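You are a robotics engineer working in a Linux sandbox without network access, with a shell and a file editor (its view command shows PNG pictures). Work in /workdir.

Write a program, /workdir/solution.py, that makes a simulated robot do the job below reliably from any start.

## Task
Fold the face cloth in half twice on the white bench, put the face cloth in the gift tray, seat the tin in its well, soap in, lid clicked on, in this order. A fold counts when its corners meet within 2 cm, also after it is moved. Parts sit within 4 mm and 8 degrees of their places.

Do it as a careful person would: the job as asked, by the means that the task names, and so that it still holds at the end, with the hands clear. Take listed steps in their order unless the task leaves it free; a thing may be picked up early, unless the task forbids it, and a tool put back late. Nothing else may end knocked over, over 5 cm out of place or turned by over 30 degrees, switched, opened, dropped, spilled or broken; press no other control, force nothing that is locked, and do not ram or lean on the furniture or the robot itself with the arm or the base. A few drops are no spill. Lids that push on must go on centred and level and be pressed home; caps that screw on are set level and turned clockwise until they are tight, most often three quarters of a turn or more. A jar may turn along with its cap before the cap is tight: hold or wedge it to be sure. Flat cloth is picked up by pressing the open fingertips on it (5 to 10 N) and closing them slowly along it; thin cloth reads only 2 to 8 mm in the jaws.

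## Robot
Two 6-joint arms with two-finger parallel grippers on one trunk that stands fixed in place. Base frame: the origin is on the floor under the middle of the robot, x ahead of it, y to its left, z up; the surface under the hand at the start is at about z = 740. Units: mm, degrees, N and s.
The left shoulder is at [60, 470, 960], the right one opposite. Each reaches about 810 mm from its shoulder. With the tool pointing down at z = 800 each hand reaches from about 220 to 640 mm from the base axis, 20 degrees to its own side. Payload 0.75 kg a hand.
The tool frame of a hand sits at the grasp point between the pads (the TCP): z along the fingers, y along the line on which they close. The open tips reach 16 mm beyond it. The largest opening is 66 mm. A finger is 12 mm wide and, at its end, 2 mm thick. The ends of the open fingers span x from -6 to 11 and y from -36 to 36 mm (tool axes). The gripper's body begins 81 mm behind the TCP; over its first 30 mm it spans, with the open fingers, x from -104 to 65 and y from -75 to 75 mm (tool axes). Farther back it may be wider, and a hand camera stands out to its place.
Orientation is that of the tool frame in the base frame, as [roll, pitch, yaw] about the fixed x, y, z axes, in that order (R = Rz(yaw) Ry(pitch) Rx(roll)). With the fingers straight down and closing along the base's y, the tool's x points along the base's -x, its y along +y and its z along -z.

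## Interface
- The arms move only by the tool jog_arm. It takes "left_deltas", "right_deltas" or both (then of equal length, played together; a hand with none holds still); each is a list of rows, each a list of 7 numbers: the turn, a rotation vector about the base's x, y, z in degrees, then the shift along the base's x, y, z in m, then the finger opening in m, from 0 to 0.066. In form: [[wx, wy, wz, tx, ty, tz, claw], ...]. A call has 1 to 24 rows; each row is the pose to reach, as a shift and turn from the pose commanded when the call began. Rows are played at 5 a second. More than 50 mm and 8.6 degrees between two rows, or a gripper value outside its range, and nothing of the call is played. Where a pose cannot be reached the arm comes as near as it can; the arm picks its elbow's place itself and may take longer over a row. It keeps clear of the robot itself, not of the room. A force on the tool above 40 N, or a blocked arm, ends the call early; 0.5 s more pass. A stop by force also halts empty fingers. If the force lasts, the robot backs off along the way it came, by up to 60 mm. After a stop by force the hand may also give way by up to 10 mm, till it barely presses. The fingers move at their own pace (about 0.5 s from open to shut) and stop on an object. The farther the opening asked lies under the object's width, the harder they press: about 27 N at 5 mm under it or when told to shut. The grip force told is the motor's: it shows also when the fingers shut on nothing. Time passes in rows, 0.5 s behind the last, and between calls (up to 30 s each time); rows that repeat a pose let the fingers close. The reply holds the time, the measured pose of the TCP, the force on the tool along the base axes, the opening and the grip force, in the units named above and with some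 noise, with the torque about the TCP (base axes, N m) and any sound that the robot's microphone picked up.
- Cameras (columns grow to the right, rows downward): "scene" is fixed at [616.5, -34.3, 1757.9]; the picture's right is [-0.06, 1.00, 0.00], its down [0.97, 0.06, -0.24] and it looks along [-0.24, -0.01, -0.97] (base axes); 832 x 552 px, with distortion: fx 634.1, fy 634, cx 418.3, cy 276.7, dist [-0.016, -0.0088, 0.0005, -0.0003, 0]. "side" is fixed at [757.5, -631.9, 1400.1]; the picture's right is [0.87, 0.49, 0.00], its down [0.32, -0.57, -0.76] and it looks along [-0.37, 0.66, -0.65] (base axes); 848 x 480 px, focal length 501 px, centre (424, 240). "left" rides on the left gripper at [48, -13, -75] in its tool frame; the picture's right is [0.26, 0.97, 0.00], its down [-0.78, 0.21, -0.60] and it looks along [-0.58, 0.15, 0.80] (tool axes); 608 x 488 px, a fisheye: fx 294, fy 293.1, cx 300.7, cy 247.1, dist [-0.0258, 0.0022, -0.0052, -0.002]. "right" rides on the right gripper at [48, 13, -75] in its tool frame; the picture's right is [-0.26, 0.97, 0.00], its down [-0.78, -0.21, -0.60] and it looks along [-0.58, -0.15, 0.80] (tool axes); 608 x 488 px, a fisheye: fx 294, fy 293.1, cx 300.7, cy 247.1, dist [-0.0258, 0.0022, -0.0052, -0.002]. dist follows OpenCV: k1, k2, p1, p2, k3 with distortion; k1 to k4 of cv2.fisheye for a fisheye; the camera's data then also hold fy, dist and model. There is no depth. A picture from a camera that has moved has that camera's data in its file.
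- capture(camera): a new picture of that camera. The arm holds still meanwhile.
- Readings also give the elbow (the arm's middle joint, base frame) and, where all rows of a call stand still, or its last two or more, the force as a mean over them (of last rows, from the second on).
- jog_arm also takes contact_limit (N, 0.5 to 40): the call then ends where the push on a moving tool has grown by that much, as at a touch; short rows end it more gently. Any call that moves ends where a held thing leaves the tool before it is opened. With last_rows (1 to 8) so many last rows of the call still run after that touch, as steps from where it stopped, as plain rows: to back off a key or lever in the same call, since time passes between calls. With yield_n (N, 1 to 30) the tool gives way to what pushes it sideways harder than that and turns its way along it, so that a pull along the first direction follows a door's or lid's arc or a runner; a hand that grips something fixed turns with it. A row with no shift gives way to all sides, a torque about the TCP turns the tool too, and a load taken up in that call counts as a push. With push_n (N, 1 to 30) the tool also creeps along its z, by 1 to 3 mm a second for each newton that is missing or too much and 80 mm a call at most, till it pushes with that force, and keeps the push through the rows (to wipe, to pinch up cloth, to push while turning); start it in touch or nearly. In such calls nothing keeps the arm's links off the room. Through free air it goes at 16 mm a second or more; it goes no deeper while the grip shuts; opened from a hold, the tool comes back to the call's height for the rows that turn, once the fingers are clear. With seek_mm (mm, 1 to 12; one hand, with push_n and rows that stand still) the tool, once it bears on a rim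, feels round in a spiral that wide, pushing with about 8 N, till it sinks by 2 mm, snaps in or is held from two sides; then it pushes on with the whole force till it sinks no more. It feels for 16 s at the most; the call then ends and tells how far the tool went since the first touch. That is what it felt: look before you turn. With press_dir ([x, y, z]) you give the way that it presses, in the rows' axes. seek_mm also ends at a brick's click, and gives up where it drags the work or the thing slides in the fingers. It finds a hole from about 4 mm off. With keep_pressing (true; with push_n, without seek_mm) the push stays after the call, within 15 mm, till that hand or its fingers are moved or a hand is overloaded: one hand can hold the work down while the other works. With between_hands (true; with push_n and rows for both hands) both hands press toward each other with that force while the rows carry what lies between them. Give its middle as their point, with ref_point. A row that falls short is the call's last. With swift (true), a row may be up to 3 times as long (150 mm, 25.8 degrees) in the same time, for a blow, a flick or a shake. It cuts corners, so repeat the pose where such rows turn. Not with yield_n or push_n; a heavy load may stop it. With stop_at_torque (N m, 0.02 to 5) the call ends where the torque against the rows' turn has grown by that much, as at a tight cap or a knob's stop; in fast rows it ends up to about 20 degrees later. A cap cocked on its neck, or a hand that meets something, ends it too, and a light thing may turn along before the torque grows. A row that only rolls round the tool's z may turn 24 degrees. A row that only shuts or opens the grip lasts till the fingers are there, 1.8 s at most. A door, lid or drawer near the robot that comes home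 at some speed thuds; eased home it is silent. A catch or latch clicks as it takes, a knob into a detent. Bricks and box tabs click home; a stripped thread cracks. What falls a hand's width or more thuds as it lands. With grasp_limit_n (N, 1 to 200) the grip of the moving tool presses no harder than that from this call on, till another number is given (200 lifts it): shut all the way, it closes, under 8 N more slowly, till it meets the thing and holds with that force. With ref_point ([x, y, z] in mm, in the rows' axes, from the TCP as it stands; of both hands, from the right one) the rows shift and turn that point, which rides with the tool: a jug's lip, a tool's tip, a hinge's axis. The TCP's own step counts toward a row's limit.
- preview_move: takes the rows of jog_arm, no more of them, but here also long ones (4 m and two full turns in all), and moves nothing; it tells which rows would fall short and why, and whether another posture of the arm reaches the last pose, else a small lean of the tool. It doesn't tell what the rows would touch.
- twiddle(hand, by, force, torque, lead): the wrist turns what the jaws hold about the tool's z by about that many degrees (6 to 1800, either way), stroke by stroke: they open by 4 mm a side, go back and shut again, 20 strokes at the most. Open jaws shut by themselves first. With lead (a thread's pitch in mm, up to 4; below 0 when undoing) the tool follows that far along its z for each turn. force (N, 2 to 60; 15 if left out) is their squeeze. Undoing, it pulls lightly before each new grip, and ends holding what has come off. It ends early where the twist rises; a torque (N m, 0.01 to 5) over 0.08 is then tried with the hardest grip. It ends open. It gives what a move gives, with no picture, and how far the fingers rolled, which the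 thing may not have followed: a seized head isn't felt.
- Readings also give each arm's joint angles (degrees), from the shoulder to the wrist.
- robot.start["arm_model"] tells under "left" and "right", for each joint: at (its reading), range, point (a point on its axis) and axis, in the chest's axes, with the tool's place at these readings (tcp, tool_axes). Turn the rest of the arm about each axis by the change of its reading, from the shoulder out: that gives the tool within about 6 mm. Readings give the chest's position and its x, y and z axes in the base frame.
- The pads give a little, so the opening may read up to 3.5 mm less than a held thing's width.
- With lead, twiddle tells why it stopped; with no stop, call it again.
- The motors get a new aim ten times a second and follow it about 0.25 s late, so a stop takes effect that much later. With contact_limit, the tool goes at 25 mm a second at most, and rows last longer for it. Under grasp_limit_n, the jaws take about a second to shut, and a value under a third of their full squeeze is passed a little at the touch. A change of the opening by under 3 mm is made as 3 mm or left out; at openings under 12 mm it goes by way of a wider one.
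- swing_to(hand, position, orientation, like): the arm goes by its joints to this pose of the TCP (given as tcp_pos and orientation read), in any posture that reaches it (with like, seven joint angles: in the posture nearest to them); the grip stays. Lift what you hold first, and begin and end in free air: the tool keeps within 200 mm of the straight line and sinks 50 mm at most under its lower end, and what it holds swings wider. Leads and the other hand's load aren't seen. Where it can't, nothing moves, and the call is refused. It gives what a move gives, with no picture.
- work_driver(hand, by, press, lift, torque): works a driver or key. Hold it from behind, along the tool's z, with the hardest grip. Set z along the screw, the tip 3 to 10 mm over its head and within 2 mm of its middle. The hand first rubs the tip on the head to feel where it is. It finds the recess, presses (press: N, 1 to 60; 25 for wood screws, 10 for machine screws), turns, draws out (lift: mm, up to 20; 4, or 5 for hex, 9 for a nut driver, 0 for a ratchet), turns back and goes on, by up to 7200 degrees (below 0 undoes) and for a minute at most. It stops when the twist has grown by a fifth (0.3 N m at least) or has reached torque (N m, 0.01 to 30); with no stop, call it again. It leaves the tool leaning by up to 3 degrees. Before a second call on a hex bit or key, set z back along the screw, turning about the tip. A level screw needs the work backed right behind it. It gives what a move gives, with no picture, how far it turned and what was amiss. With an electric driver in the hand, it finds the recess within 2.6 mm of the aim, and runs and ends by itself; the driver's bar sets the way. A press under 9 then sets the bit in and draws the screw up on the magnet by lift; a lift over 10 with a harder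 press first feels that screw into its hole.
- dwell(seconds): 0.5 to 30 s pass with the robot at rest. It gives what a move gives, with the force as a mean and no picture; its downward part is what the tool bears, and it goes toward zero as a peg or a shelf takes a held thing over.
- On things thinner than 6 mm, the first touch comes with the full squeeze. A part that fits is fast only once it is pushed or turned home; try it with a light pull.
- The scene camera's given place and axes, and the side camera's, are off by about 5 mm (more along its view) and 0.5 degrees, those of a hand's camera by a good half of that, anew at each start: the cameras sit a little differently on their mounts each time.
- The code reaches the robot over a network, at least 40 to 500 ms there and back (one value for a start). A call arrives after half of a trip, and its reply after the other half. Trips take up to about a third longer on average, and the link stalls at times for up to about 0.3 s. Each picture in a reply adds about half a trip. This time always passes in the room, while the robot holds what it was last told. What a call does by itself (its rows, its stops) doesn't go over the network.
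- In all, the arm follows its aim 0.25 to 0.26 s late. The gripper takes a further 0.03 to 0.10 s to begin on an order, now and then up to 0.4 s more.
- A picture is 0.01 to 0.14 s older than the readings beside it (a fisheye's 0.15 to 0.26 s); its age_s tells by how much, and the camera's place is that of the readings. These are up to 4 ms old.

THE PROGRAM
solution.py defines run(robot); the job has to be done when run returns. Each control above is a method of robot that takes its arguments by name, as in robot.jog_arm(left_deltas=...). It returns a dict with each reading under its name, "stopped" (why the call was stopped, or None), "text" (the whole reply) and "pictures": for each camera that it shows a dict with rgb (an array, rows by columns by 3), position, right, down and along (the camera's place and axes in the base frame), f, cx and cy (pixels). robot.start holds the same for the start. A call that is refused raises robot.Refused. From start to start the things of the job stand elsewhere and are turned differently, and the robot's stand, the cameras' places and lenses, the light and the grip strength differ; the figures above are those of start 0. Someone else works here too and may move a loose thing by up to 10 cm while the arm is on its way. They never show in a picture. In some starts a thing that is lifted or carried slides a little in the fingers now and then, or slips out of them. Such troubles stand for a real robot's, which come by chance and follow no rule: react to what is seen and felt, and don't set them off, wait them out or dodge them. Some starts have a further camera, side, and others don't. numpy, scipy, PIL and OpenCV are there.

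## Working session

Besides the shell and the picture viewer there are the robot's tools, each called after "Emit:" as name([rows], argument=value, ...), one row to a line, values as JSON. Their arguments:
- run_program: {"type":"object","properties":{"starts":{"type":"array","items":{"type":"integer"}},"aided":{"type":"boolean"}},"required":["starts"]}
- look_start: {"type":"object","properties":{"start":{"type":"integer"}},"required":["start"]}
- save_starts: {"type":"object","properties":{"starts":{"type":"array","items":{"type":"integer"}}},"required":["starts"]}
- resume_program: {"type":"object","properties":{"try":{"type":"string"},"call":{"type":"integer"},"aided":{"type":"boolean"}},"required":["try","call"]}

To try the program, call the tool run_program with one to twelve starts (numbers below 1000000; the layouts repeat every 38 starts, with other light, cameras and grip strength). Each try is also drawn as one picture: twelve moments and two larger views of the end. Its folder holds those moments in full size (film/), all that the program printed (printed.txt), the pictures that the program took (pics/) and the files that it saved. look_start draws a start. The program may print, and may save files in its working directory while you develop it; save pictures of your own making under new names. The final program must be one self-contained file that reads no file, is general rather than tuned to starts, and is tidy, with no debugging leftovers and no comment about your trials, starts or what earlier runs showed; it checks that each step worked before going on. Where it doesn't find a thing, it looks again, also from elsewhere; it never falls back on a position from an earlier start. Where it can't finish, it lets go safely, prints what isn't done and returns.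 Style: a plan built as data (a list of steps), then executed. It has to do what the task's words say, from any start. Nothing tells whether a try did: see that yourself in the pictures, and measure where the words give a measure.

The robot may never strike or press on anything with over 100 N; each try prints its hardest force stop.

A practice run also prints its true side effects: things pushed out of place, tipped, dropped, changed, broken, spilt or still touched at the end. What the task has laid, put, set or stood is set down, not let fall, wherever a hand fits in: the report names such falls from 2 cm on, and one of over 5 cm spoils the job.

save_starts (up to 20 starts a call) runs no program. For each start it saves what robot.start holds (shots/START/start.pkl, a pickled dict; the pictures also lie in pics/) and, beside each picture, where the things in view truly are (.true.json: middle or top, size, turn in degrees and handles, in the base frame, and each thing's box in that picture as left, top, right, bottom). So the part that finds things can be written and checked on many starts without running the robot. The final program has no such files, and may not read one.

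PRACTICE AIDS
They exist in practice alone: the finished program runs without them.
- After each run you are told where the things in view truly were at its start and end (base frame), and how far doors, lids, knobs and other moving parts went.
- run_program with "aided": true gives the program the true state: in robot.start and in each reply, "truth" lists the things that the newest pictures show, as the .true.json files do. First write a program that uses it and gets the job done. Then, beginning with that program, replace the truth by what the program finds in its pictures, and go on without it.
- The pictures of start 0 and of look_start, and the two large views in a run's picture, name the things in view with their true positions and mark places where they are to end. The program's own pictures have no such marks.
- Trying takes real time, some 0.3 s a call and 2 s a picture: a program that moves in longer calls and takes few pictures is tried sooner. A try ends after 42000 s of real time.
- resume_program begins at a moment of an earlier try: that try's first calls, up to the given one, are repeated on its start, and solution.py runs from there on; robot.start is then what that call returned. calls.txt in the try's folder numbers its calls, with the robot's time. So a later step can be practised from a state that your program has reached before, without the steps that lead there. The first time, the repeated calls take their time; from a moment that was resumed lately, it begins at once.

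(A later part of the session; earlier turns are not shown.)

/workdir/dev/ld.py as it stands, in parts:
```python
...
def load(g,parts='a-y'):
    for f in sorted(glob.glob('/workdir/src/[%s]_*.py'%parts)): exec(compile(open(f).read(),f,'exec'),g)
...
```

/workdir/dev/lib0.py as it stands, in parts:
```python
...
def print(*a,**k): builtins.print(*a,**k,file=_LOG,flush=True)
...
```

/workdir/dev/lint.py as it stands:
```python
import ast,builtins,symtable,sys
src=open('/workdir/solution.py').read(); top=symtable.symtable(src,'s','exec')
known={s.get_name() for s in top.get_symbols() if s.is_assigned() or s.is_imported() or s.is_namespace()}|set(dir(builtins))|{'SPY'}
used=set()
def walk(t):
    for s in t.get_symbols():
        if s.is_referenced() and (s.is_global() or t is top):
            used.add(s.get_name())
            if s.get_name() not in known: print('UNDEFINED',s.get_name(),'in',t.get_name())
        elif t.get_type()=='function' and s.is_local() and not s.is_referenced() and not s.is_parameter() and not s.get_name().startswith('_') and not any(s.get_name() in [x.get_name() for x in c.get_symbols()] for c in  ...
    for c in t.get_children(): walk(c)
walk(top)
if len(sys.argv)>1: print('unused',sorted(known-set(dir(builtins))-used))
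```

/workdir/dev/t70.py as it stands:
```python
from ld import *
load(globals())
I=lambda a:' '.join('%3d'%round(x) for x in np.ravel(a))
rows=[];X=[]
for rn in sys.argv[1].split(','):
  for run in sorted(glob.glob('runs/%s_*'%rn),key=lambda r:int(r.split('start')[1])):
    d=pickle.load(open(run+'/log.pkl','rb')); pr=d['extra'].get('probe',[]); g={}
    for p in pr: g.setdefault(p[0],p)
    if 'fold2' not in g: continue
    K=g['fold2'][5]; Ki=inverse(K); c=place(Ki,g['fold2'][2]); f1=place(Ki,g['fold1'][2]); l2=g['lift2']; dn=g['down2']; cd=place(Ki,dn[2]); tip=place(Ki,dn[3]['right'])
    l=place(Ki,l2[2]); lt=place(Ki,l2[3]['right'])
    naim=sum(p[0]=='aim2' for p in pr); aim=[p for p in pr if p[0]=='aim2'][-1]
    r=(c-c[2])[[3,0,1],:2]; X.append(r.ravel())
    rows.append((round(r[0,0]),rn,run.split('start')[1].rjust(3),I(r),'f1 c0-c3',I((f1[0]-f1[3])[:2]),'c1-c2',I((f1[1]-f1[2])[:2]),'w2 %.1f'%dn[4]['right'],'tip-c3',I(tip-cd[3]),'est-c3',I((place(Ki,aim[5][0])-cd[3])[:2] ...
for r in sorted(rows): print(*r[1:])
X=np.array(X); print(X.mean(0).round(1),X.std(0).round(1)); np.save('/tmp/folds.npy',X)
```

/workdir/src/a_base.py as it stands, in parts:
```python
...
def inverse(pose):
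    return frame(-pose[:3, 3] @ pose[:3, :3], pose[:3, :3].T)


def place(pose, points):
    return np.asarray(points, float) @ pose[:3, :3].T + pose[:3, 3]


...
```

```bash
cd /workdir; python3 dev/t70.py 032,033,034,041
```

```text
032  85 -18  -7 -16  -4 -15  -3 f1 c0-c3   1   2 c1-c2  -4   0 w2 6.0 tip-c3  47 -70  16 est-c3  13   4 c2-tip  16  66  32 c2end-tip -27  77 z  15  22 3
033 109 -11   1 -23  -8   0  -5 f1 c0-c3 -11 -14 c1-c2 -21  -2 w2 6.3 tip-c3  40 -75  16 est-c3   5   1 c2-tip  21  64  26 c2end-tip -28  72 z  16  23 3
034 139  -8   0 -11   2 -13   0 f1 c0-c3  -3   1 c1-c2  -6   1 w2 6.7 tip-c3  39 -73  17 est-c3  -1   2 c2-tip  25  57  30 c2end-tip -31  72 z  14  23 2
041 161  -6  -3 -12  -3 -11  -5 f1 c0-c3  -8   0 c1-c2 -10  -3 w2 6.1 tip-c3  40 -72  18 est-c3  -1   2 c2-tip   9  68  29 c2end-tip -31  74 z  14  22 2
032  76  -5   5 -10   7 -10  -1 f1 c0-c3  -6   0 c1-c2  -7  -1 w2 6.2 tip-c3  41 -74  17 est-c3   2   3 c2-tip  16  59  32 c2end-tip -36  68 z  15  22 2
032  79  -5   4 -11   2 -10  -1 f1 c0-c3  -6  -3 c1-c2  -7   1 w2 6.5 tip-c3  39 -77  17 est-c3  -1  -1 c2-tip  20  60  33 c2end-tip -34  73 z  15  22 2
032  92  -5   2 -12  -1 -11   0 f1 c0-c3  -8  -4 c1-c2 -11   2 w2 6.3 tip-c3  44 -71  15 est-c3   3   1 c2-tip  24  62   9 c2end-tip -39  69 z  15  24 2
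033  82  -5   4 -11   4 -12  -1 f1 c0-c3  -7  -1 c1-c2  -8   1 w2 6.2 tip-c3  37 -74  17 est-c3  -1   0 c2-tip  13  56  34 c2end-tip -31  69 z  15  23 2
041 155  -5  -2  -7   1 -13  -1 f1 c0-c3  -1   2 c1-c2  -8   3 w2 6.2 tip-c3  35 -76  16 est-c3   0   1 c2-tip  27  63  35 c2end-tip -29  76 z  14  23 2
034 133  -4   4 -10  -1 -10  -2 f1 c0-c3  -7  -7 c1-c2 -11   2 w2 6.9 tip-c3  42 -69  17 est-c3  -1   2 c2-tip  12  60  24 c2end-tip -36  67 z  15  23 2
041 153  -4   3 -10   3 -11   0 f1 c0-c3  -8  -2 c1-c2 -10   3 w2 6.2 tip-c3  39 -76  17 est-c3  -1  -3 c2-tip  30  57  30 c2end-tip -35  72 z  15  23 2
033  90  -3   3 -11   2 -12   0 f1 c0-c3 -10  -2 c1-c2 -10   3 w2 6.0 tip-c3  40 -70  15 est-c3  -1   3 c2-tip  21  60  15 c2end-tip -37  67 z  14  24 2
034 151  -3   0  -9   2 -12  -4 f1 c0-c3  -6   1 c1-c2  -7  -3 w2 6.6 tip-c3  36 -72  15 est-c3  -4   1 c2-tip  14  63  33 c2end-tip -32  72 z  14  22 2
041 156  -3  -1  -8  -4  -9  -3 f1 c0-c3  -6  -4 c1-c2  -7   0 w2 6.4 tip-c3  39 -74  17 est-c3   0   1 c2-tip  22  57  38 c2end-tip -36  75 z  14  21 2
033 111  -2   4  -9   5  -8  -2 f1 c0-c3  -7  -1 c1-c2 -10  -1 w2 5.8 tip-c3  35 -74  16 est-c3  -4  -2 c2-tip  15  61  35 c2end-tip -33  69 z  15  22 2
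041 158  -2   0 -10   2  -8  -2 f1 c0-c3  -9   1 c1-c2 -11  -1 w2 6.4 tip-c3  36 -71  18 est-c3  -2   3 c2-tip  28  59  27 c2end-tip -26  71 z  15  22 2
032  78  -1   1  -9   0 -12  -4 f1 c0-c3  -9  -3 c1-c2 -10   0 w2 6.5 tip-c3  36 -68  17 est-c3  -3  -1 c2-tip  15  57  32 c2end-tip -34  68 z  14  22 2
033 105  -1   6 -10   5  -9   4 f1 c0-c3 -12  -1 c1-c2 -10   6 w2 6.0 tip-c3  39 -68  16 est-c3  -1   4 c2-tip  28  54  16 c2end-tip -38  62 z  15  25 2
034 137  -1  -1  -7  -2 -13  -4 f1 c0-c3  -7  -2 c1-c2  -6   1 w2 6.2 tip-c3  44 -66  13 est-c3   6   7 c2-tip  17  56  32 c2end-tip -39  69 z  14  22 2
032  89   0   3  -7  -2  -9  -2 f1 c0-c3  -9  -6 c1-c2  -8   0 w2 6.2 tip-c3  40 -75  16 est-c3  -2  -2 c2-tip   7  62  37 c2end-tip -40  72 z  14  22 2
032 102   0   1  -5   4 -11  -1 f1 c0-c3  -5   2 c1-c2  -5   2 w2 6.4 tip-c3  38 -76  18 est-c3  -3   1 c2-tip  11  52  43 c2end-tip -38  74 z  13  22 2
034 136   0   6  -6   2  -8  -3 f1 c0-c3  -7  -5 c1-c2  -8  -1 w2 6.2 tip-c3  38 -73  16 est-c3  -1   2 c2-tip  18  62  26 c2end-tip -35  67 z  14  22 2
032  81   1   5  -8   5  -8  -2 f1 c0-c3 -10  -1 c1-c2 -11   1 w2 6.6 tip-c3  36 -71  17 est-c3  -4   1 c2-tip  23  53  33 c2end-tip -36  67 z  14  22 2
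032  97   1   2  -7   2  -9   1 f1 c0-c3  -9  -1 c1-c2  -8   3 w2 6.3 tip-c3  38 -71  16 est-c3  -3   1 c2-tip  15  61  30 c2end-tip -37  70 z  14  23 2
033  83   1   8  -7   6  -8   1 f1 c0-c3  -9  -2 c1-c2 -11   2 w2 6.5 tip-c3  35 -74  17 est-c3  -6  -2 c2-tip  27  62   6 c2end-tip -36  66 z  14  23 2
034 122   1   0  -6  -1  -9  -3 f1 c0-c3 -10  -2 c1-c2  -9   1 w2 6.2 tip-c3  37 -74  16 est-c3  -3   1 c2-tip  20  55  41 c2end-tip -38  74 z  14  22 2
041 152   1   4  -7   4  -7   0 f1 c0-c3  -9  -1 c1-c2 -14   5 w2 6.1 tip-c3  39 -74  19 est-c3  -2   2 c2-tip  33  57  17 c2end-tip -40  70 z  14  25 2
041 154   1   2  -9   2  -5  -2 f1 c0-c3 -11  -2 c1-c2 -13   1 w2 6.6 tip-c3  38 -72  17 est-c3  -4   0 c2-tip  21  52  39 c2end-tip -39  71 z  15  21 2
041 159   1   5  -6   6  -9  -1 f1 c0-c3  -8   0 c1-c2  -9   3 w2 6.2 tip-c3  36 -75  17 est-c3  -5   0 c2-tip  24  49  37 c2end-tip -37  70 z  14  23 2
032 107   2  11  -7   8  -7   1 f1 c0-c3 -10  -4 c1-c2  -9   1 w2 6.8 tip-c3  38 -76  15 est-c3  -4   0 c2-tip  17  55  35 c2end-tip -39  66 z  15  23 2
034 131   2   3  -5   4  -9  -2 f1 c0-c3  -7   1 c1-c2  -9   1 w2 6.3 tip-c3  35 -73  17 est-c3  -5  -1 c2-tip  25  54  33 c2end-tip -35  69 z  14  21 2
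034 129   3   1   0   3 -12  -6 f1 c0-c3  -3   1 c1-c2  -4  -5 w2 5.8 tip-c3  35 -72  16 est-c3   2   2 c2-tip  21  57  37 c2end-tip -37  71 z  12  21 2
032  88   4   6  -4   4  -7  -3 f1 c0-c3  -9  -3 c1-c2 -13   1 w2 6.4 tip-c3  38 -75  17 est-c3  -2   0 c2-tip  26  53  33 c2end-tip -42  68 z  14  22 2
032  80   5   5  -3   3 -10   0 f1 c0-c3  -9  -4 c1-c2  -8   6 w2 5.8 tip-c3  41 -68  15 est-c3  -1   1 c2-tip  14  63   7 c2end-tip -46  63 z  14  23 2
034 125   5   4  -6   1  -4  -2 f1 c0-c3 -13  -4 c1-c2 -14   3 w2 6.4 tip-c3  39 -74  17 est-c3  -3   0 c2-tip  32  58  27 c2end-tip -44  70 z  14  22 2
041 162   5   7  -7   2  -1   1 f1 c0-c3 -14  -6 c1-c2 -16   3 w2 6.5 tip-c3  43 -73  16 est-c3  -6   1 c2-tip  27  61   9 c2end-tip -47  65 z  14  23 2
033  94   6   8  -4   7  -9   0 f1 c0-c3 -11  -2 c1-c2 -11   4 w2 6.5 tip-c3  29 -77  14 est-c3  -7  -2 c2-tip  32  56  13 c2end-tip -32  70 z  13  25 2
034 138   6   4   0   7 -11  -1 f1 c0-c3  -5   1 c1-c2  -6   4 w2 6.3 tip-c3  38 -70  18 est-c3   0   3 c2-tip  28  59  17 c2end-tip -44  66 z  12  23 2
033 112   7   5  -3   6  -5   3 f1 c0-c3 -11   1 c1-c2 -13   4 w2 6.1 tip-c3  38 -65  17 est-c3  -5   5 c2-tip  25  60   6 c2end-tip -45  62 z  14  24 2
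041 160   7   0   4   3 -11  -2 f1 c0-c3  -3   2 c1-c2  -5   2 w2 6.4 tip-c3  37 -70  17 est-c3   0   4 c2-tip  20  58  33 c2end-tip -44  70 z  11  22 2
034 115   9  10   2   9 -10  -2 f1 c0-c3  -8  -2 c1-c2  -6   1 w2 5.9 tip-c3  38 -76  17 est-c3   0  -4 c2-tip  23  66  12 c2end-tip -47  66 z  12  22 2
041 163   9   9   0   7  -6   2 f1 c0-c3 -10  -3 c1-c2 -11   6 w2 6.0 tip-c3  42 -70  18 est-c3  -2   1 c2-tip  21  60   5 c2end-tip -51  62 z  13  23 2
033  96  10   0   1   1  -8   2 f1 c0-c3 -10  -1 c1-c2  -9   6 w2 6.4 tip-c3  46 -66  15 est-c3   1   4 c2-tip  26  54   9 c2end-tip -56  64 z  13  23 2
034 124  13  11   1  16  -9  17 f1 c0-c3 -14   4 c1-c2 -10  19 w2 6.2 tip-c3  36 -62  19 est-c3  -3   9 c2-tip  18  49   7 c2end-tip -49  51 z  11  26 2
041 157  13  10   3   9  -9   4 f1 c0-c3 -11  -3 c1-c2 -10   5 w2 5.8 tip-c3  37 -73  21 est-c3  -4   1 c2-tip  31  52   7 c2end-tip -50  63 z  12  22 2
[ 0.5  3.4 -6.7  2.9 -9.1 -0.7] [6.  3.8 5.1 4.1 2.9 3.4]
```

```bash
cd /workdir; cat > dev/t84.py <<'E'
from ld import *
load(globals())
I=lambda a:' '.join('%3d'%round(x) for x in np.ravel(a))
rows=[]
for rn in sys.argv[1].split(','):
  for run in sorted(glob.glob('runs/%s_*'%rn),key=lambda r:int(r.split('start')[1])):
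    st=run.split('start')[1]
    pr=pickle.load(open(run+'/log.pkl','rb'))['extra'].get('probe',[]); idx=[i for i,p in enumerate(pr) if p[0]=='fold2']+[len(pr)]
    for cyc,(i,j) in enumerate(zip(idx,idx[1:])):
        if cyc: continue
        K=None; g={}
        for p in pr[i:j]:
            if p[5] is not None: K=p[5]
            w=p[4]['left']; g.setdefault(p[0],(place(inverse(K),p[2]),place(inverse(K)@p[8]['left'],[(3.5,w/2+2,16),(3.5,-w/2,16)]),w))
        if 'carried' not in g: continue
        a,b=g['fold2'][0],g['carried'][0]; sp=lambda c:np.linalg.norm(c[:,None,:2]-c[:,:2],axis=2).max(); o=[3,0,1,2]
        T,U,Pn,D=g['touch3'],g['under3'],g['pinch3'],g['down3']
        rows.append((round(T[1][1,0]-a[3,0]),rn,st.rjust(3),'mat',I(T[1][1,0]-a[o,0]),'y',I(a[o,1]-T[1][0,1]),'lo',I(T[1][0,[0,2]]),I(U[1][0,[0,2]]),I(Pn[1][0,[0,2]]),'up',I(T[1][1,[0,2]]),I(U[1][1,[0,2]]),'c3',I(U[0][3,0]),I(Pn[0][3,[0,2]]),'w',I([Pn[2],D[2]]),'dz',I(D[1][0,2]),'mat',I(D[1][0,0]-b[o,0]),'y',I(b[o,1]-D[1][0,1]),'s',I([sp(a),sp(b)])))
for r in sorted(rows): print(*r[1:])
E
python3 dev/t84.py 032,033,034,035,036,041
```

```text
034 124 mat  29  41  51  42 y  19  24  24   8 lo -10   2  31   3  37   7 up  53  17  52  17 c3  29  34   7 w  12  11 dz  30 mat  -2  18  30  24 y  18  19  23  14 s  22  32
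034 115 mat  35  42  54  44 y  30  29  18  20 lo  -9   2  30   2  38   8 up  54  17  50  16 c3  30  33   8 w   9   8 dz  31 mat   7  25  37  34 y  17  17   3   9 s  22  33
034 129 mat  35  38  51  38 y  27  30  20  27 lo -11   1  32   1  40   9 up  52  16  53  16 c3  23  33   3 w  12  11 dz  31 mat  40  29  40  27 y   9  24  16  25 s  17  22
034 138 mat  37  43  54  43 y  24  27  20  20 lo -10   1  28   1  37  10 up  53  17  48  15 c3  25  35  12 w   9   9 dz  32 mat  13  28  38  29 y  15  25  19  26 s  18  26
033  96 mat  38  47  56  48 y  18  18  19  17 lo  -9   3  32   3  37   8 up  54  17  53  17 c3  27  31   3 w  14  10 dz  30 mat  24  38  41  36 y  22  22  23  26 s  18  17
041 157 mat  38  48  60  51 y  26  25  20  16 lo  -8   3  33   2  42   9 up  59  18  54  17 c3  26  33   9 w   9   9 dz  32 mat  17  40  46  38 y  26  23  22  23 s  23  29
033  94 mat  39  49  54  45 y  29  28  21  21 lo -10   2  29   2  37   8 up  54  17  50  16 c3  26  30   7 w  11  10 dz  32 mat  14  40  38  32 y  29  27  24  25 s  17  25
035 115 mat  40  47  60  49 y  28  27  17  19 lo  -7   2  36   3  44   9 up  59  18  57  16 c3  37  43  10 w   9   8 dz  34 mat  25  37  39  34 y  10  16   7  15 s  22  14
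041 160 mat  41  44  59  48 y  24  27  22  24 lo  -7   2  37   2  43   6 up  59  17  58  16 c3  32  40   5 w  13  12 dz  34 mat  33  40  43  30 y  29  31  29  36 s  18  14
033 109 mat  42  54  31  31 y  23  13  17  22 lo -10   1  30   2  36   6 up  53  16  52  17 c3  27  31   4 w  12  11 dz  30 mat  43  45  20  22 y  11  12  16  23 s  25  25
033 112 mat  42  52  54  49 y  28  29  26  23 lo -10   3  34   3  41  10 up  53  17  56  18 c3  24  30   9 w  10   9 dz  32 mat  33  55  51  47 y  29  26  24  21 s  12  21
032  89 mat  43  50  52  43 y  28  23  23  25 lo -12   2  35   2  39   8 up  51  15  55  15 c3  30  39   5 w  13  12 dz  29 mat  36  45  41  31 y  22  21  22  28 s  10  16
032  97 mat  43  51  53  44 y  29  29  27  27 lo  -9   3  32   3  38   9 up  53  17  52  16 c3  24  33   6 w  11  10 dz  28 mat  37  41  41  32 y  27  35  31  32 s  10   9
033  83 mat  45  53  54  46 y  29  28  23  21 lo  -9   0  28   0  35   5 up  55  16  48  14 c3  19  26   3 w  12  10 dz  31 mat  29  43  42  33 y  31  29  25  27 s  11  14
034 137 mat  45  51  57  44 y  17  16  14  18 lo  -8   3  33   4  40  13 up  56  18  53  18 c3  18  30   3 w  11  10 dz  31 mat  27  38  39  26 y  29  24  26  32 s  14  14
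034 122 mat  46  53  56  47 y  25  23  21  25 lo  -7   2  26   3  37  11 up  56  18  48  17 c3  19  31   7 w  11  11 dz  32 mat  44  50  47  34 y  11  24  23  28 s  10  20
034 125 mat  46  57  55  51 y  27  24  21  23 lo  -9   3  30   3  36   6 up  54  18  51  17 c3  22  30   3 w  14  12 dz  29 mat  37  51  41  37 y  30  29  25  30 s  11  14
034 131 mat  46  53  57  48 y  25  26  20  22 lo  -7   1  31   1  38   7 up  56  17  52  15 c3  35  38   9 w  11  10 dz  32 mat  30  46  41  35 y  10  18  17  21 s  12  17
041 163 mat  46  55  61  55 y  27  25  20  18 lo  -7   4  39   4  48  11 up  59  18  60  18 c3  28  36   8 w  10   9 dz  33 mat  20  43  44  42 y  33  29  26  28 s  17  25
032  88 mat  47  55  59  52 y  27  25  18  21 lo -10   2  25   2  36  11 up  56  20  54  20 c3  23  37   8 w  12  11 dz  32 mat  46  55  48  37 y  13  20  16  25 s  14  18
033  90 mat  47  55  56  44 y  25  24  22  22 lo -10   4  31   4  38  12 up  54  19  53  19 c3  18  31   6 w  12  11 dz  31 mat  37  48  44  32 y  26  27  27  32 s  12  17
034 136 mat  47  53  55  47 y  30  26  21  24 lo  -9   1  27   1  34   7 up  54  17  48  16 c3  18  25   3 w  12  11 dz  26 mat  13  25  31  28 y  32  34  23  29 s  12  20
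034 151 mat  47  53  56  44 y  25  27  21  25 lo  -7   1  31   1  36   5 up  56  17  52  15 c3  29  33   8 w  14  11 dz  28 mat  18  29  37  31 y  25  29  19  25 s  13  20
032  80 mat  48  56  63  53 y  26  25  22  21 lo  -4   3  30   3  39  10 up  61  19  53  17 c3  26  36  13 w  10   9 dz  31 mat  28  42  42  36 y  25  28  25  28 s  16  14
032 102 mat  48  53  59  48 y  24  27  22  23 lo  -8   0  30   1  38   7 up  58  16  54  15 c3  32  42   9 w  12  11 dz  32 mat  41  51  46  33 y  17  21  21  26 s  11  19
033  82 mat  48  54  55  43 y  28  28  23  24 lo -10   2  28   2  34   9 up  54  17  48  15 c3  19  31   8 w  12  11 dz  29 mat  41  54  47  38 y  18  22  15  21 s  12  16
033 105 mat  48  57  56  47 y  24  23  22  18 lo  -8   3  27   3  34   8 up  54  18  48  17 c3  30  32   4 w  11   9 dz  30 mat  36  55  47  40 y  11  18  22  22 s  11  20
034 133 mat  48  54  54  44 y  24  19  18  20 lo -10   1  32   2  38   8 up  54  16  54  16 c3  32  38  10 w  13  12 dz  32 mat  35  44  39  28 y  20  21  23  30 s  10  18
032  78 mat  49  57  60  48 y  22  21  17  21 lo  -7   1  31   2  39   9 up  60  16  56  17 c3  35  41  10 w  13  12 dz  28 mat  40  42  43  31 y   6  20  15  21 s  13  17
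033 111 mat  49  56  55  47 y  25  27  20  21 lo  -8   1  30   1  37   8 up  55  16  52  15 c3  31  38   9 w  12  11 dz  29 mat  36  49  43  34 y  14  15  11  21 s  10  16
034 139 mat  49  52  54  41 y  24  26  24  23 lo -10   1  30   1  37   7 up  53  16  51  15 c3  26  35   7 w  13  12 dz  28 mat  42  48  45  33 y  16  19  19  25 s  13  16
032  76 mat  51  56  57  46 y  20  21  13  14 lo  -7   2  29   2  35   9 up  56  17  49  16 c3  28  35  10 w  12  12 dz  31 mat  43  48  45  34 y   8  17   7  17 s  12  15
032  81 mat  51  60  60  52 y  26  26  19  21 lo  -7   3  24   3  34   9 up  59  21  53  20 c3  25  35   4 w  12  11 dz  32 mat  39  49  42  36 y  14  21  16  22 s  11  13
041 154 mat  51  61  58  52 y  26  26  22  24 lo  -6   2  37   2  43   8 up  60  17  58  16 c3  33  40   8 w  12  11 dz  31 mat  39  52  41  36 y  24  25  22  27 s  10  16
041 155 mat  51  52  59  45 y  27  30  27  29 lo  -9   1  37   1  42   5 up  58  15  58  16 c3  40  45   5 w  13  12 dz  31 mat  39  51  46  34 y  26  27  29  33 s  13  18
041 159 mat  51  58  61  52 y  27  28  21  22 lo  -7   1  34   1  40   5 up  59  16  55  14 c3  34  40   4 w  14  12 dz  28 mat  38  49  46  37 y  18  23  17  22 s  12  12
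041 162 mat  51  63  57  56 y  26  21  20  19 lo  -4   2  36   2  42   7 up  62  17  57  16 c3  31  40   7 w  13  12 dz  32 mat  46  56  46  44 y  13  20  14  17 s  13  12
032  79 mat  52  59  58  48 y  26  24  21  22 lo  -8   2  27   2  36   9 up  57  20  56  19 c3  25  37   8 w  13  12 dz  33 mat  43  48  44  33 y  18  19  18  25 s  11  16
032 107 mat  52  61  61  54 y  24  21  14  13 lo  -6   2  24   2  34   8 up  60  21  53  19 c3  27  36   9 w  13  12 dz  31 mat  40  54  43  35 y  15  18  12  17 s  13  19
041 158 mat  52  60  58  50 y  21  23  19  21 lo  -7   4  37   4  43   9 up  59  18  59  19 c3  41  47   8 w  13  12 dz  30 mat  34  44  39  30 y  18  26  22  28 s  10  15
036 136 mat  53  59  61  53 y  28  24  19  22 lo  -6   1  36   2  44  10 up  60  17  57  16 c3  31  41  10 w  12  11 dz  33 mat  49  58  51  42 y  16  19  13  20 s  12  16
041 152 mat  53  61  61  54 y  25  25  21  21 lo  -6   2  34   2  41   9 up  60  17  56  16 c3  31  40  10 w  12  11 dz  32 mat  43  53  45  41 y  13  20  17  21 s   9  13
032  92 mat  54  61  60  49 y  22  19  20  20 lo  -7   6  33   6  41  13 up  59  21  57  21 c3  35  39   3 w  12  11 dz  31 mat  36  48  42  33 y  15  20  24  27 s  12  16
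041 156 mat  54  59  60  51 y  26  24  25  27 lo  -7   2  35   2  42   8 up  60  17  57  17 c3  26  34   7 w  13  12 dz  30 mat  56  37  38  31 y   0  29  27  34 s   9  42
032  85 mat  56  54  53  38 y  18  21  22  25 lo  -9   3  31   3  38   8 up  54  17  52  17 c3  31  37  13 w  12  12 dz  31 mat  47  47  43  25 y  11  24  21  31 s  20  30
041 153 mat  57  63  64  53 y  30  30  27  27 lo  -3   4  35   4  38   7 up  63  20  56  18 c3  31  37   3 w  16  13 dz  34 mat  48  59  53  40 y  14  20  22  29 s  11  21
041 161 mat  59  65  64  53 y  16  16  14  19 lo  -2   2  36   2  43  10 up  63  17  57  16 c3  34  44  11 w  12  11 dz  30 mat  45  54  45  34 y   6  15  14  25 s  12  23
```

```bash
cd /workdir; cat dev/x18.py dev/x20.py dev/build.sh; grep -n "twist3\|tip3" dev/g_fold_033.py; python3 dev/t68.py 033 tip3,twist3 | cut -c1-130
```

```text
LOOKS.update(pinch3=['left'],hang3=['left'],down3=['left'],open3=['left'],carried=['left'])
STARTS=[1,6,7,14,17,18,20,29,33,35,36,37]
VARIANTS=[dict(tip3=-32,twist3=20),dict(tip3=-32,twist3=40),dict(tip3=-22,twist3=30)]
def experiment(job):
    i=STARTS.index(layout())
    prepare(job); fold_away(job); fold_across(job)
    for cycle in range(2):
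        P.update(VARIANTS[i%3])
        carry_cloth(job,cycle>0)
        c=tcorners()
        if np.linalg.norm(c[:,None,:2]-c[:,:2],axis=2).max()>40: break
    job.survey_cloth()
LOOKS.update(pinch3=['left'],down3=['left'],open3=['left'],carried=['left'])
P.update(pin=59.4,tip=22,twist=0,rise=26,last=11)
SCOOP_OPENINGS = np.arange(66.0, 23.0, -3.0)
def scooping(corner, lean):
    rolls = -np.degrees(np.arcsin(SCOOP_GAP / (SCOOP_OPENINGS + 2)))
    return [corner @ tool_pose((P['pin'], -24, SCOOP_GAP), 90, lean, roll, np.add(FINGERTIPS, (0, -opening / 2, 0)))
            for opening, roll in zip(SCOOP_OPENINGS, rolls)]
def draping(arm, corner, lean):
    grip, inward, out = scooping(corner, lean)[-1], corner[:3, :3] @ heading(-45), []
    tips = place(grip, FINGERTIPS)
    for back, height, _ in DRAPE:
        if back == 0: height = P['rise']
        flatter = P['last'] if back == 0 else min(P['tip'], 27) if height < 60 else P['tip']
        twisted = nudged(grip, np.r_[0, 0, 0, grip[:3, 2] * P['twist'] * np.interp(height, [30, 56, 92], [0, 0.6, 1])], tips)
        out.append(tilted_into_reach(arm, nudged(twisted, np.r_[inward * back + UP * height, -corner[:3, 1] * flatter], tips)))
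    return out
def experiment(job):
    t0=_time.time()
    carry_cloth(job); survey_cloth(job,2); probe(job,'end'); print('real %d s'%(_time.time()-t0))
#!/bin/bash
# build.sh [experiment]  -> solution.py
cd /workdir
if [ -n "$1" ]; then cat src/[a-y]_*.py dev/hooks.py dev/$1.py > solution.py; else cat src/[a-y]_*.py | grep -vE '^\s*(probe|note)\(' > solution.py; fi
python3 -m py_compile solution.py && python3 dev/lint.py && wc -l solution.py
6:         phi=0, push3=4, w0=63, gap=14.5, steep=58, out3=10, in3=24, slow=1, far3=.85, tip3=-22, rise3=24, fast3=1, twist3=30)
232:        tip = max(P["tip3"], np.interp(height, [2, 26, 56, 92], [0, -12, -27, -45]))
233:        twist = P["twist3"] * np.interp(height, [26, 56, 92], [0, 0.6, 1])
['tip3', 'twist3'] |st|lo z touch,down,open|w|before c3 c0 c1 (xy rel c2)|dx 3 0 1|dy 3 0 1|mean|z|spread
-22  30| 83.0|  0  31  10| 12  10|  1   8  -7   6  -8   1|  2  -4  -1| -4  -4  -3| -1   5|  3   5  12  22| 11  14
-22  30| 83.1|  2  35  16| 13  11|  3   4 -11   2  -9  -2| -2  -3   2| -7  -3  -2|  2  -6|  3   4  13  22| 14  16
-22  30| 94.0|  2  32  12| 11  10|  6   8  -4   7  -9   0| 11  -4   3| -4  -5  -1|  7   1|  3   3  10  23| 17  25
-22  30| 94.1|  4  32  12| 10  10| 17   6  -8   1  -6  -2|  5   4   4| -5   0   2| 14   3|  3   3   9  22| 25  26
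-22  30|109.0|  1  30  11| 12  11|-11   1 -23  -8   0  -5|-10   1   2|-13  -2  -2|  4  -9|  3   8  15  26| 25  25
-22  30|109.1|  1  31  12| 13  12|-21 -12 -23 -10   1  -7| -7   4  -1| -8   6  -2|  7  -7|  3   7  14  21| 25  34
-32  20| 90.0|  4  31  10| 12  11| -3   3 -11   2 -12   0| -2  -6  -1| -9  -7  -5| -2   3|  3   6  13  23| 12  17
-32  20| 90.1|  3  30  10| 13  11| -5  -7 -16  -6 -12  -6| -4  -4   5| -7  -6  -1| -2 -13|  3   6  14  21| 17  24
-32  20| 96.0|  3  30  10| 14  10| 10   0   1   1  -8   2|  2  -3   3| -5  -6  -5|  2  -2|  3   3   8  20| 18  17
-32  20| 96.1|  0  34  13| 11   9| 12  -4  -2  -5  -5  -4|  0   4   2|-19  -3   1|  5 -23|  3   3   7  13| 17  26
-32  20|111.0|  1  29   8| 12  11| -2   4  -9   5  -8  -2|  0  -6  -1|-10 -11  -8| -1 -12|  3   5  13  22| 10  16
-32  20|111.1|  4  27   8| 14  12| -2  -6 -15  -5  -9  -9| -4  -4  -1| -9  -6  -2| -5 -10|  3   7  14  22| 16  21
-32  40| 82.0|  2  29  10| 12  11| -5   4 -11   4 -12  -1|  2  -5   3| -6  -3  -5| -6  -7|  3   6  13  22| 12  16
-32  40| 82.1|  1  28   9| 13  11| -3  -2 -16   2  -9  -5| -1   2   4| -2   1   2| -1  -5|  3   7  14  23| 16  15
-32  40|105.0|  3  30  10| 11   9| -1   6 -10   5  -9   4|  5  -5   2|-17  -9  -4| -3  -9|  3   7  11  23| 11  20
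-32  40|105.1|  3  29  10| 12  11|  3 -11 -16  -3  -7   0|  8   2   5|  0   3   1| -1 -12|  3   8  13  20| 20  27
-32  40|112.0|  3  32  12| 10   9|  7   5  -3   6  -5   3|  6  -5   1|  3  -2   0| -5   1|  3   3  11  21| 12  21
-32  40|112.1|  2  31  10| 11  10| 14   7  -8   5  -4   3|  8  -2   2| 12   8   3| -4 -11|  3   3  10  19| 21  32
```

```bash
cd /workdir; cat src/f_cal.py | sed -n 1,160p; cat dev/m11.py; sed -n 1,60p dev/mock.py
```

```text
# ---------------------------------------------------------------- getting ready

class Job:
    """The robot and what is known about the work so far."""

    def __init__(self, robot):
        self.rig = Rig(robot)
        self.tray = self.scene = self.near_edge = None
        self.way_down = {}    # for each hand that holds something: poses that lead to a place for putting it down
        self.let_go_at = {}   # for each part that was taken to the well: where its top was left

    def let_go_safely(self):
        """Sets down what the hands hold, opens them and takes them away."""
        rig, way_down, self.way_down = self.rig, self.way_down, {}
        with suppress(Trouble):
            for hand in way_down:
                rig.grip([hand], 0)
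            if any(rig.arms[hand].width > 2 for hand in way_down):
                rig.follow({hand: [rig.arms[hand].raised_to(poses[0][2, 3])] + poses for hand, poses in way_down.items()}, step=16, hold=2)
        for hand, arm in rig.arms.items():
            with suppress(Trouble):
                rig.grip([hand], min(arm.width + 24, OPEN), 3)
                self.park([hand])

    def park(self, hands=HANDS):
        """Lifts the hands and takes them out to their own sides, clear of the work and of the cameras' view."""
        goals = {}
        for hand in hands:
            arm = self.rig.arms[hand]
            rest = tool_pose(level(arm.shoulder + [280, SIDE[hand] * 10, 0], BENCH + 230), 0)
            if self.rig.distance(hand, rest) > 25:
                goals[hand] = [arm.raised_to(BENCH + 130), rest]
        if goals:
            self.rig.follow(goals, step=44, hold=1)

    def aim(self, hand, target, distance, swing=0.0, lean=10):
        """A pose within reach whose camera has the target in the free part of its picture."""
        arm = self.rig.arms[hand]
        for extra in range(0, 300, 20):
            for angle in range(lean, 51, 2):
                pose = tool_pose(target, arm.toward(target) + swing, angle,
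                                 point=(30 - 0.22 * (distance + extra + 75), 0, distance + extra))
                if arm.reaches(pose, 8):
                    return pose
        raise Trouble("no view within reach")

    def overviews(self):
        """Views of the bench with the hands out of the way: from the scene camera, then from each hand."""
        self.park()
        self.scene = self.rig.look("scene")
        yield self.scene
        for hand in HANDS:
            self.rig.follow({hand: [self.aim(hand, np.array([520, SIDE[hand] * 170, BENCH]), 330)]}, step=44, hold=2)
            view = self.rig.look(hand)
            self.park([hand])
            yield view

    def search(self, name, locate):
        for view in self.overviews():
            found = locate(view)
            if found is not None:
                return found
        raise Trouble("the %s was not found" % name)


def update_tray(job, scene):
    """Finds the tray anew where arm and cloth leave it in sight, and returns by how much it has moved."""
    covered = (scene.teal > 0.1) | ((scene.light < 0.4) & (scene.warm < 0.1))
    covered = cv2.dilate(cv2.morphologyEx(covered.astype(np.uint8), cv2.MORPH_OPEN, np.ones((4, 4))), np.ones((5, 5)))
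    view, before = scene.posed(scene.pose), job.tray
    view.clear = scene.clear * (1 - covered)
    fit = find_tray(view, [15, 15, 0.5, 0.1, 0.1, 5], azimuth_of(job.tray[:3, 0]))
    if fit:
        job.tray = upright(fit.pose)
    return np.linalg.norm(step_between(before, job.tray))


def over_tray(job, point, margin=0.0):
    return np.all(np.abs(place(inverse(job.tray), point)[:2]) < np.add(TRAY_HALF, margin))


def sight(job, hand, target, locate):
    """Views a landmark from three sides. Returns the joints and its pose in the camera's frame for each.

    The fingers in these pictures show how the camera sits on the hand.
    """
    rig, arm = job.rig, job.rig.arms[hand]
    views = []
    for swing, lean, distance in ((0, 20, 200), (25, 30, 230), (-25, 14, 220)):
        rig.follow({hand: [job.aim(hand, target, distance, swing, lean)]}, step=44, opening=OPEN, hold=2)
        views.append((rig.look(hand, mask=False), arm.joints))
    job.park([hand])
    fingers = fit_shape([view.posed(arm.stated_mount) for view, _ in views], finger_edges, np.eye(4),
                        [2.5] * 3 + [0.2] * 3, (28, 20, 12, 8, 5, 3, 2), arm.stated_mount[:3, 3])
    if fingers.support < 0.6:
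        raise Trouble("the %s fingers were not recognised" % hand)
    arm.mount = inverse(fingers.pose) @ arm.stated_mount
    sightings = []
    for view, joints in views:
        view.pose = arm.true_pose(joints) @ arm.mount
        for body in finger_bodies(OPEN):
            view.hide(place(arm.true_pose(joints), body))
        fit = locate(view)
        if fit and fit.support > 0.55 and fit.seen > 0.4:
            sightings.append((joints, inverse(view.pose) @ fit.pose))
    if len(sightings) < 2:
        raise Trouble("the %s hand did not see its landmark" % hand)
    return sightings


def adjust(arm, sightings, landmark, freedom):
    """Learns the arm's errors from sightings of a landmark on the bench, and returns where that truly lies."""
    mount = arm.mount

    def located(x):
        return nudged(landmark, np.array([x[0], x[1], 0, 0, 0, x[2]]))

    def misfit(x):
        arm.offsets, arm.shift, arm.mount = x[3:9], x[9:12], nudged(mount, x[12:])
        gaps = [step_between(arm.true_pose(joints) @ arm.mount @ seen, located(x)) for joints, seen in sightings]
        return (np.array(gaps) / [0.7, 0.7, 0.7, 0.2, 0.2, 0.2]).ravel()

    spread = freedom + [0.5, 0.4, 0.4, 2, 2, 2] + [3] * 3 + [0.4] * 3 + [0.2] * 3
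    x = np.zeros(len(spread))
    for scale in (100, 10, 2):
        x = solve(misfit, x, spread, scale, rounds=3)
    if np.abs(misfit(x)).max() > 8:
        arm.offsets, arm.shift = np.zeros(6), np.zeros(3)
        raise Trouble("the %s hand's views do not agree" % arm.hand)
    return located(x)


def calibrate_left(job):
    """Learns how the left arm and the scene camera are off, with the tray as their common landmark."""
    rig = job.rig
    rough = job.search("tray", lambda view: find_tray(view, [15, 15, 8, 0.5, 0.5, 5]))
    yaw = azimuth_of(rough.pose[:3, 0])
    guess = upright(rough.pose)
    sightings = sight(job, "left", guess[:3, 3], lambda view: find_tray(view, [20, 20, 15, 3, 3, 5], yaw))
    job.tray = adjust(rig.left, sightings, guess, [8, 8, 1])
    scene = rig.look("scene")
    fit = fit_tray([scene], job.tray, [5, 5, 8, 0.5, 0.5, 0.5], scene.pose[:3, 3])
    if fit.support < 0.55:
        raise Trouble("the tray has moved")
    rig.fixed["scene"] = job.tray @ inverse(fit.pose) @ scene.pose


def calibrate_right(job):
    """Learns how the right arm is off, with the cloth as the landmark."""
    outline = job.search("cloth", cloth_outline)
    job.near_edge = bench_edges(job.scene, outline)[0]
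    landmark = frame(outline.mean(0))
    edges = [outline_edge(outline - outline.mean(0))]
    sightings = sight(job, "right", landmark[:3, 3], lambda view: fit_shape(
        [view], lambda _eye: edges, landmark, [20, 20, 15, 3, 3, 5], (45, 30, 15, 8, 4, 3, 2)))
    adjust(job.rig.right, sightings, landmark, [1, 1, 0.2])
import sys,json,traceback; sys.path.insert(0,'/workdir/dev'); from mock import *
import os; os.chdir('/tmp')
G={}; exec(open('/workdir/solution.py').read(),G); globals().update({k:v for k,v in G.items() if k[0]!='_'})
G['probe']=G['note']=lambda *a,**k:None; G['check_hold']=G['check_unmoved']=lambda *a:None
def rect(c,w,h,az=0):
    P=[c+heading(az)*a*w/2+heading(az+90)*b*h/2 for a,b in((-1,1),(-1,-1),(1,-1),(1,1),(-1,1))]
    return np.vstack([np.linspace(p,q,int(np.linalg.norm(q-p)),endpoint=False) for p,q in zip(P,P[1:])])
for n in map(int,sys.argv[1:]) if sys.argv[1:] else range(38):
    m=Mock(G,n); job=Job(m)
    try:
        job.park(); job.scene=job.rig.look('scene'); job.tray=find_tray(job.scene,[15,15,8,.5,.5,5]).pose; job.tray=frame(level(job.tray[:3,3],740),turn(UP*azimuth_of(job.tray[:3,0])))
        T=json.load(open('/workdir/shots/%d/pics/000_scene.true.json'%n))['things']
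        pts=np.vstack([np.array(t['centre'])-[0,28,0] for t in T if 'centre' in t and t['name'] in('soap tin','soap tin lid','round soap')]+[np.array(t['centre'])-[0,135,0] for t in T if 'centre' in t and t['name']=='tin board']+[place(job.tray,(151,-111,0))])
        G['clutter']=lambda v:np.repeat(pts,5,0)
        C=np.array([t for t in T if t['name']=='face cloth'][0]['own_corners'],float); o0=rect(C.mean(0),303,303,(azimuth_of(C[1]-C[0])+45)%90-45)
        s=frame(folding_site(job.scene,o0)); far,ll=s[:2,3]
        o1=rect(place(s,(-76,-151,3)),152,302); o2=rect(place(s,(-66,-88,3)),152,152); o3=rect(place(job.tray,(COMPARTMENT_X,0,10)),152,152,azimuth_of(job.tray[:3,0])+90)
        G['cloth_end']=lambda *a:0
        for f,o,o_ in((fold_away,o0,o1),(fold_across,o1,o1),(carry_cloth,o2,o2),(carry_cloth,o3,o3)):
            G['cloth_outline']=lambda v,h=3:o_; G['survey_cloth']=lambda job,n,o=o:(job.park(),o)[1]; f(job); assert not job.way_down
        for v in job.overviews(): pass
        print('%d:%d,%d'%(n,far,ll),m.worst[:1] or '',end=' ')
    except Exception: print('\n',n,[l.strip()[17:60] for l in traceback.format_exc().split("\n") if "line" in l][1:4],traceback.format_exc().split('\n')[-2])
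"""Kinematic stand-in: follows commands exactly; pictures are those of the start."""
import pickle, numpy as np, copy
class Refused(Exception): pass
class Mock:
    Refused=Refused
    def __init__(s,G,n):
        s.G=G; s.start=pickle.load(open('/workdir/shots/%d/start.pkl'%n,'rb')); s.arms={h:G['Arm'](h,s.start) for h in G['HANDS']}
        s.state=dict(s.start); s.time=0; s.worst=[]; s.calls=0
    def jog_arm(s,**k):
        G=s.G; s.calls+=1
        for h,a in s.arms.items():
            rows=k.get(h+'_deltas')
            if rows is None: continue
            assert 1<=len(rows)<=24
            p0=a.forward(a.joints)[0]; last=p0
            for r in rows:
                p=G['nudged'](p0,np.r_[np.array(r[3:6])*1000,r[:3]]); g=G['step_between'](last,p); last=p
                if np.linalg.norm(g[:3])>50 or np.linalg.norm(g[3:])>8.6 or not 0<=r[6]<=0.066: raise Refused('row too long')
                a.joints=a.backward(p,a.joints); e=np.linalg.norm(G['step_between'](a.forward(a.joints)[0],p))
                out=np.maximum(a.limits[:,0]-a.joints,a.joints-a.limits[:,1])
                if e>1 or out.max()>-2 or abs(a.joints[4])<14: s.worst.append((s.calls,h,round(e),int(out.argmax()),round(out.max()),round(a.joints[4]),p[:3,3].round().tolist()))
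            p=a.forward(a.joints)[0]; R=p[:3,:3]; q=np.zeros(7); q[a.moving]=a.joints
            s.state.update({h+'_joint angles':q,h+'_tcp_pos':p[:3,3],h+'_grip_width':max(rows[-1][6]*1000,5),h+'_force':[0,0,10.],
              h+'_orientation':np.degrees([np.arctan2(R[2,1],R[2,2]),-np.arcsin(R[2,0]),np.arctan2(R[1,0],R[0,0])])})
            n=len(rows)
        s.time+=n/5+.5; return {**s.state,'time':s.time,'stopped':None,'pictures':{},'text':''}
    def capture(s,camera):
        G=s.G; pic=dict(s.start['pictures'][camera])
        if camera in s.arms:
            a=s.arms[camera]; p=a.forward(a.joints)[0]@a.stated_mount; pic.update(position=p[:3,3],right=p[:3,0],down=p[:3,1],along=p[:3,2])
        return {'pictures':{camera:pic},'stopped':None}
```

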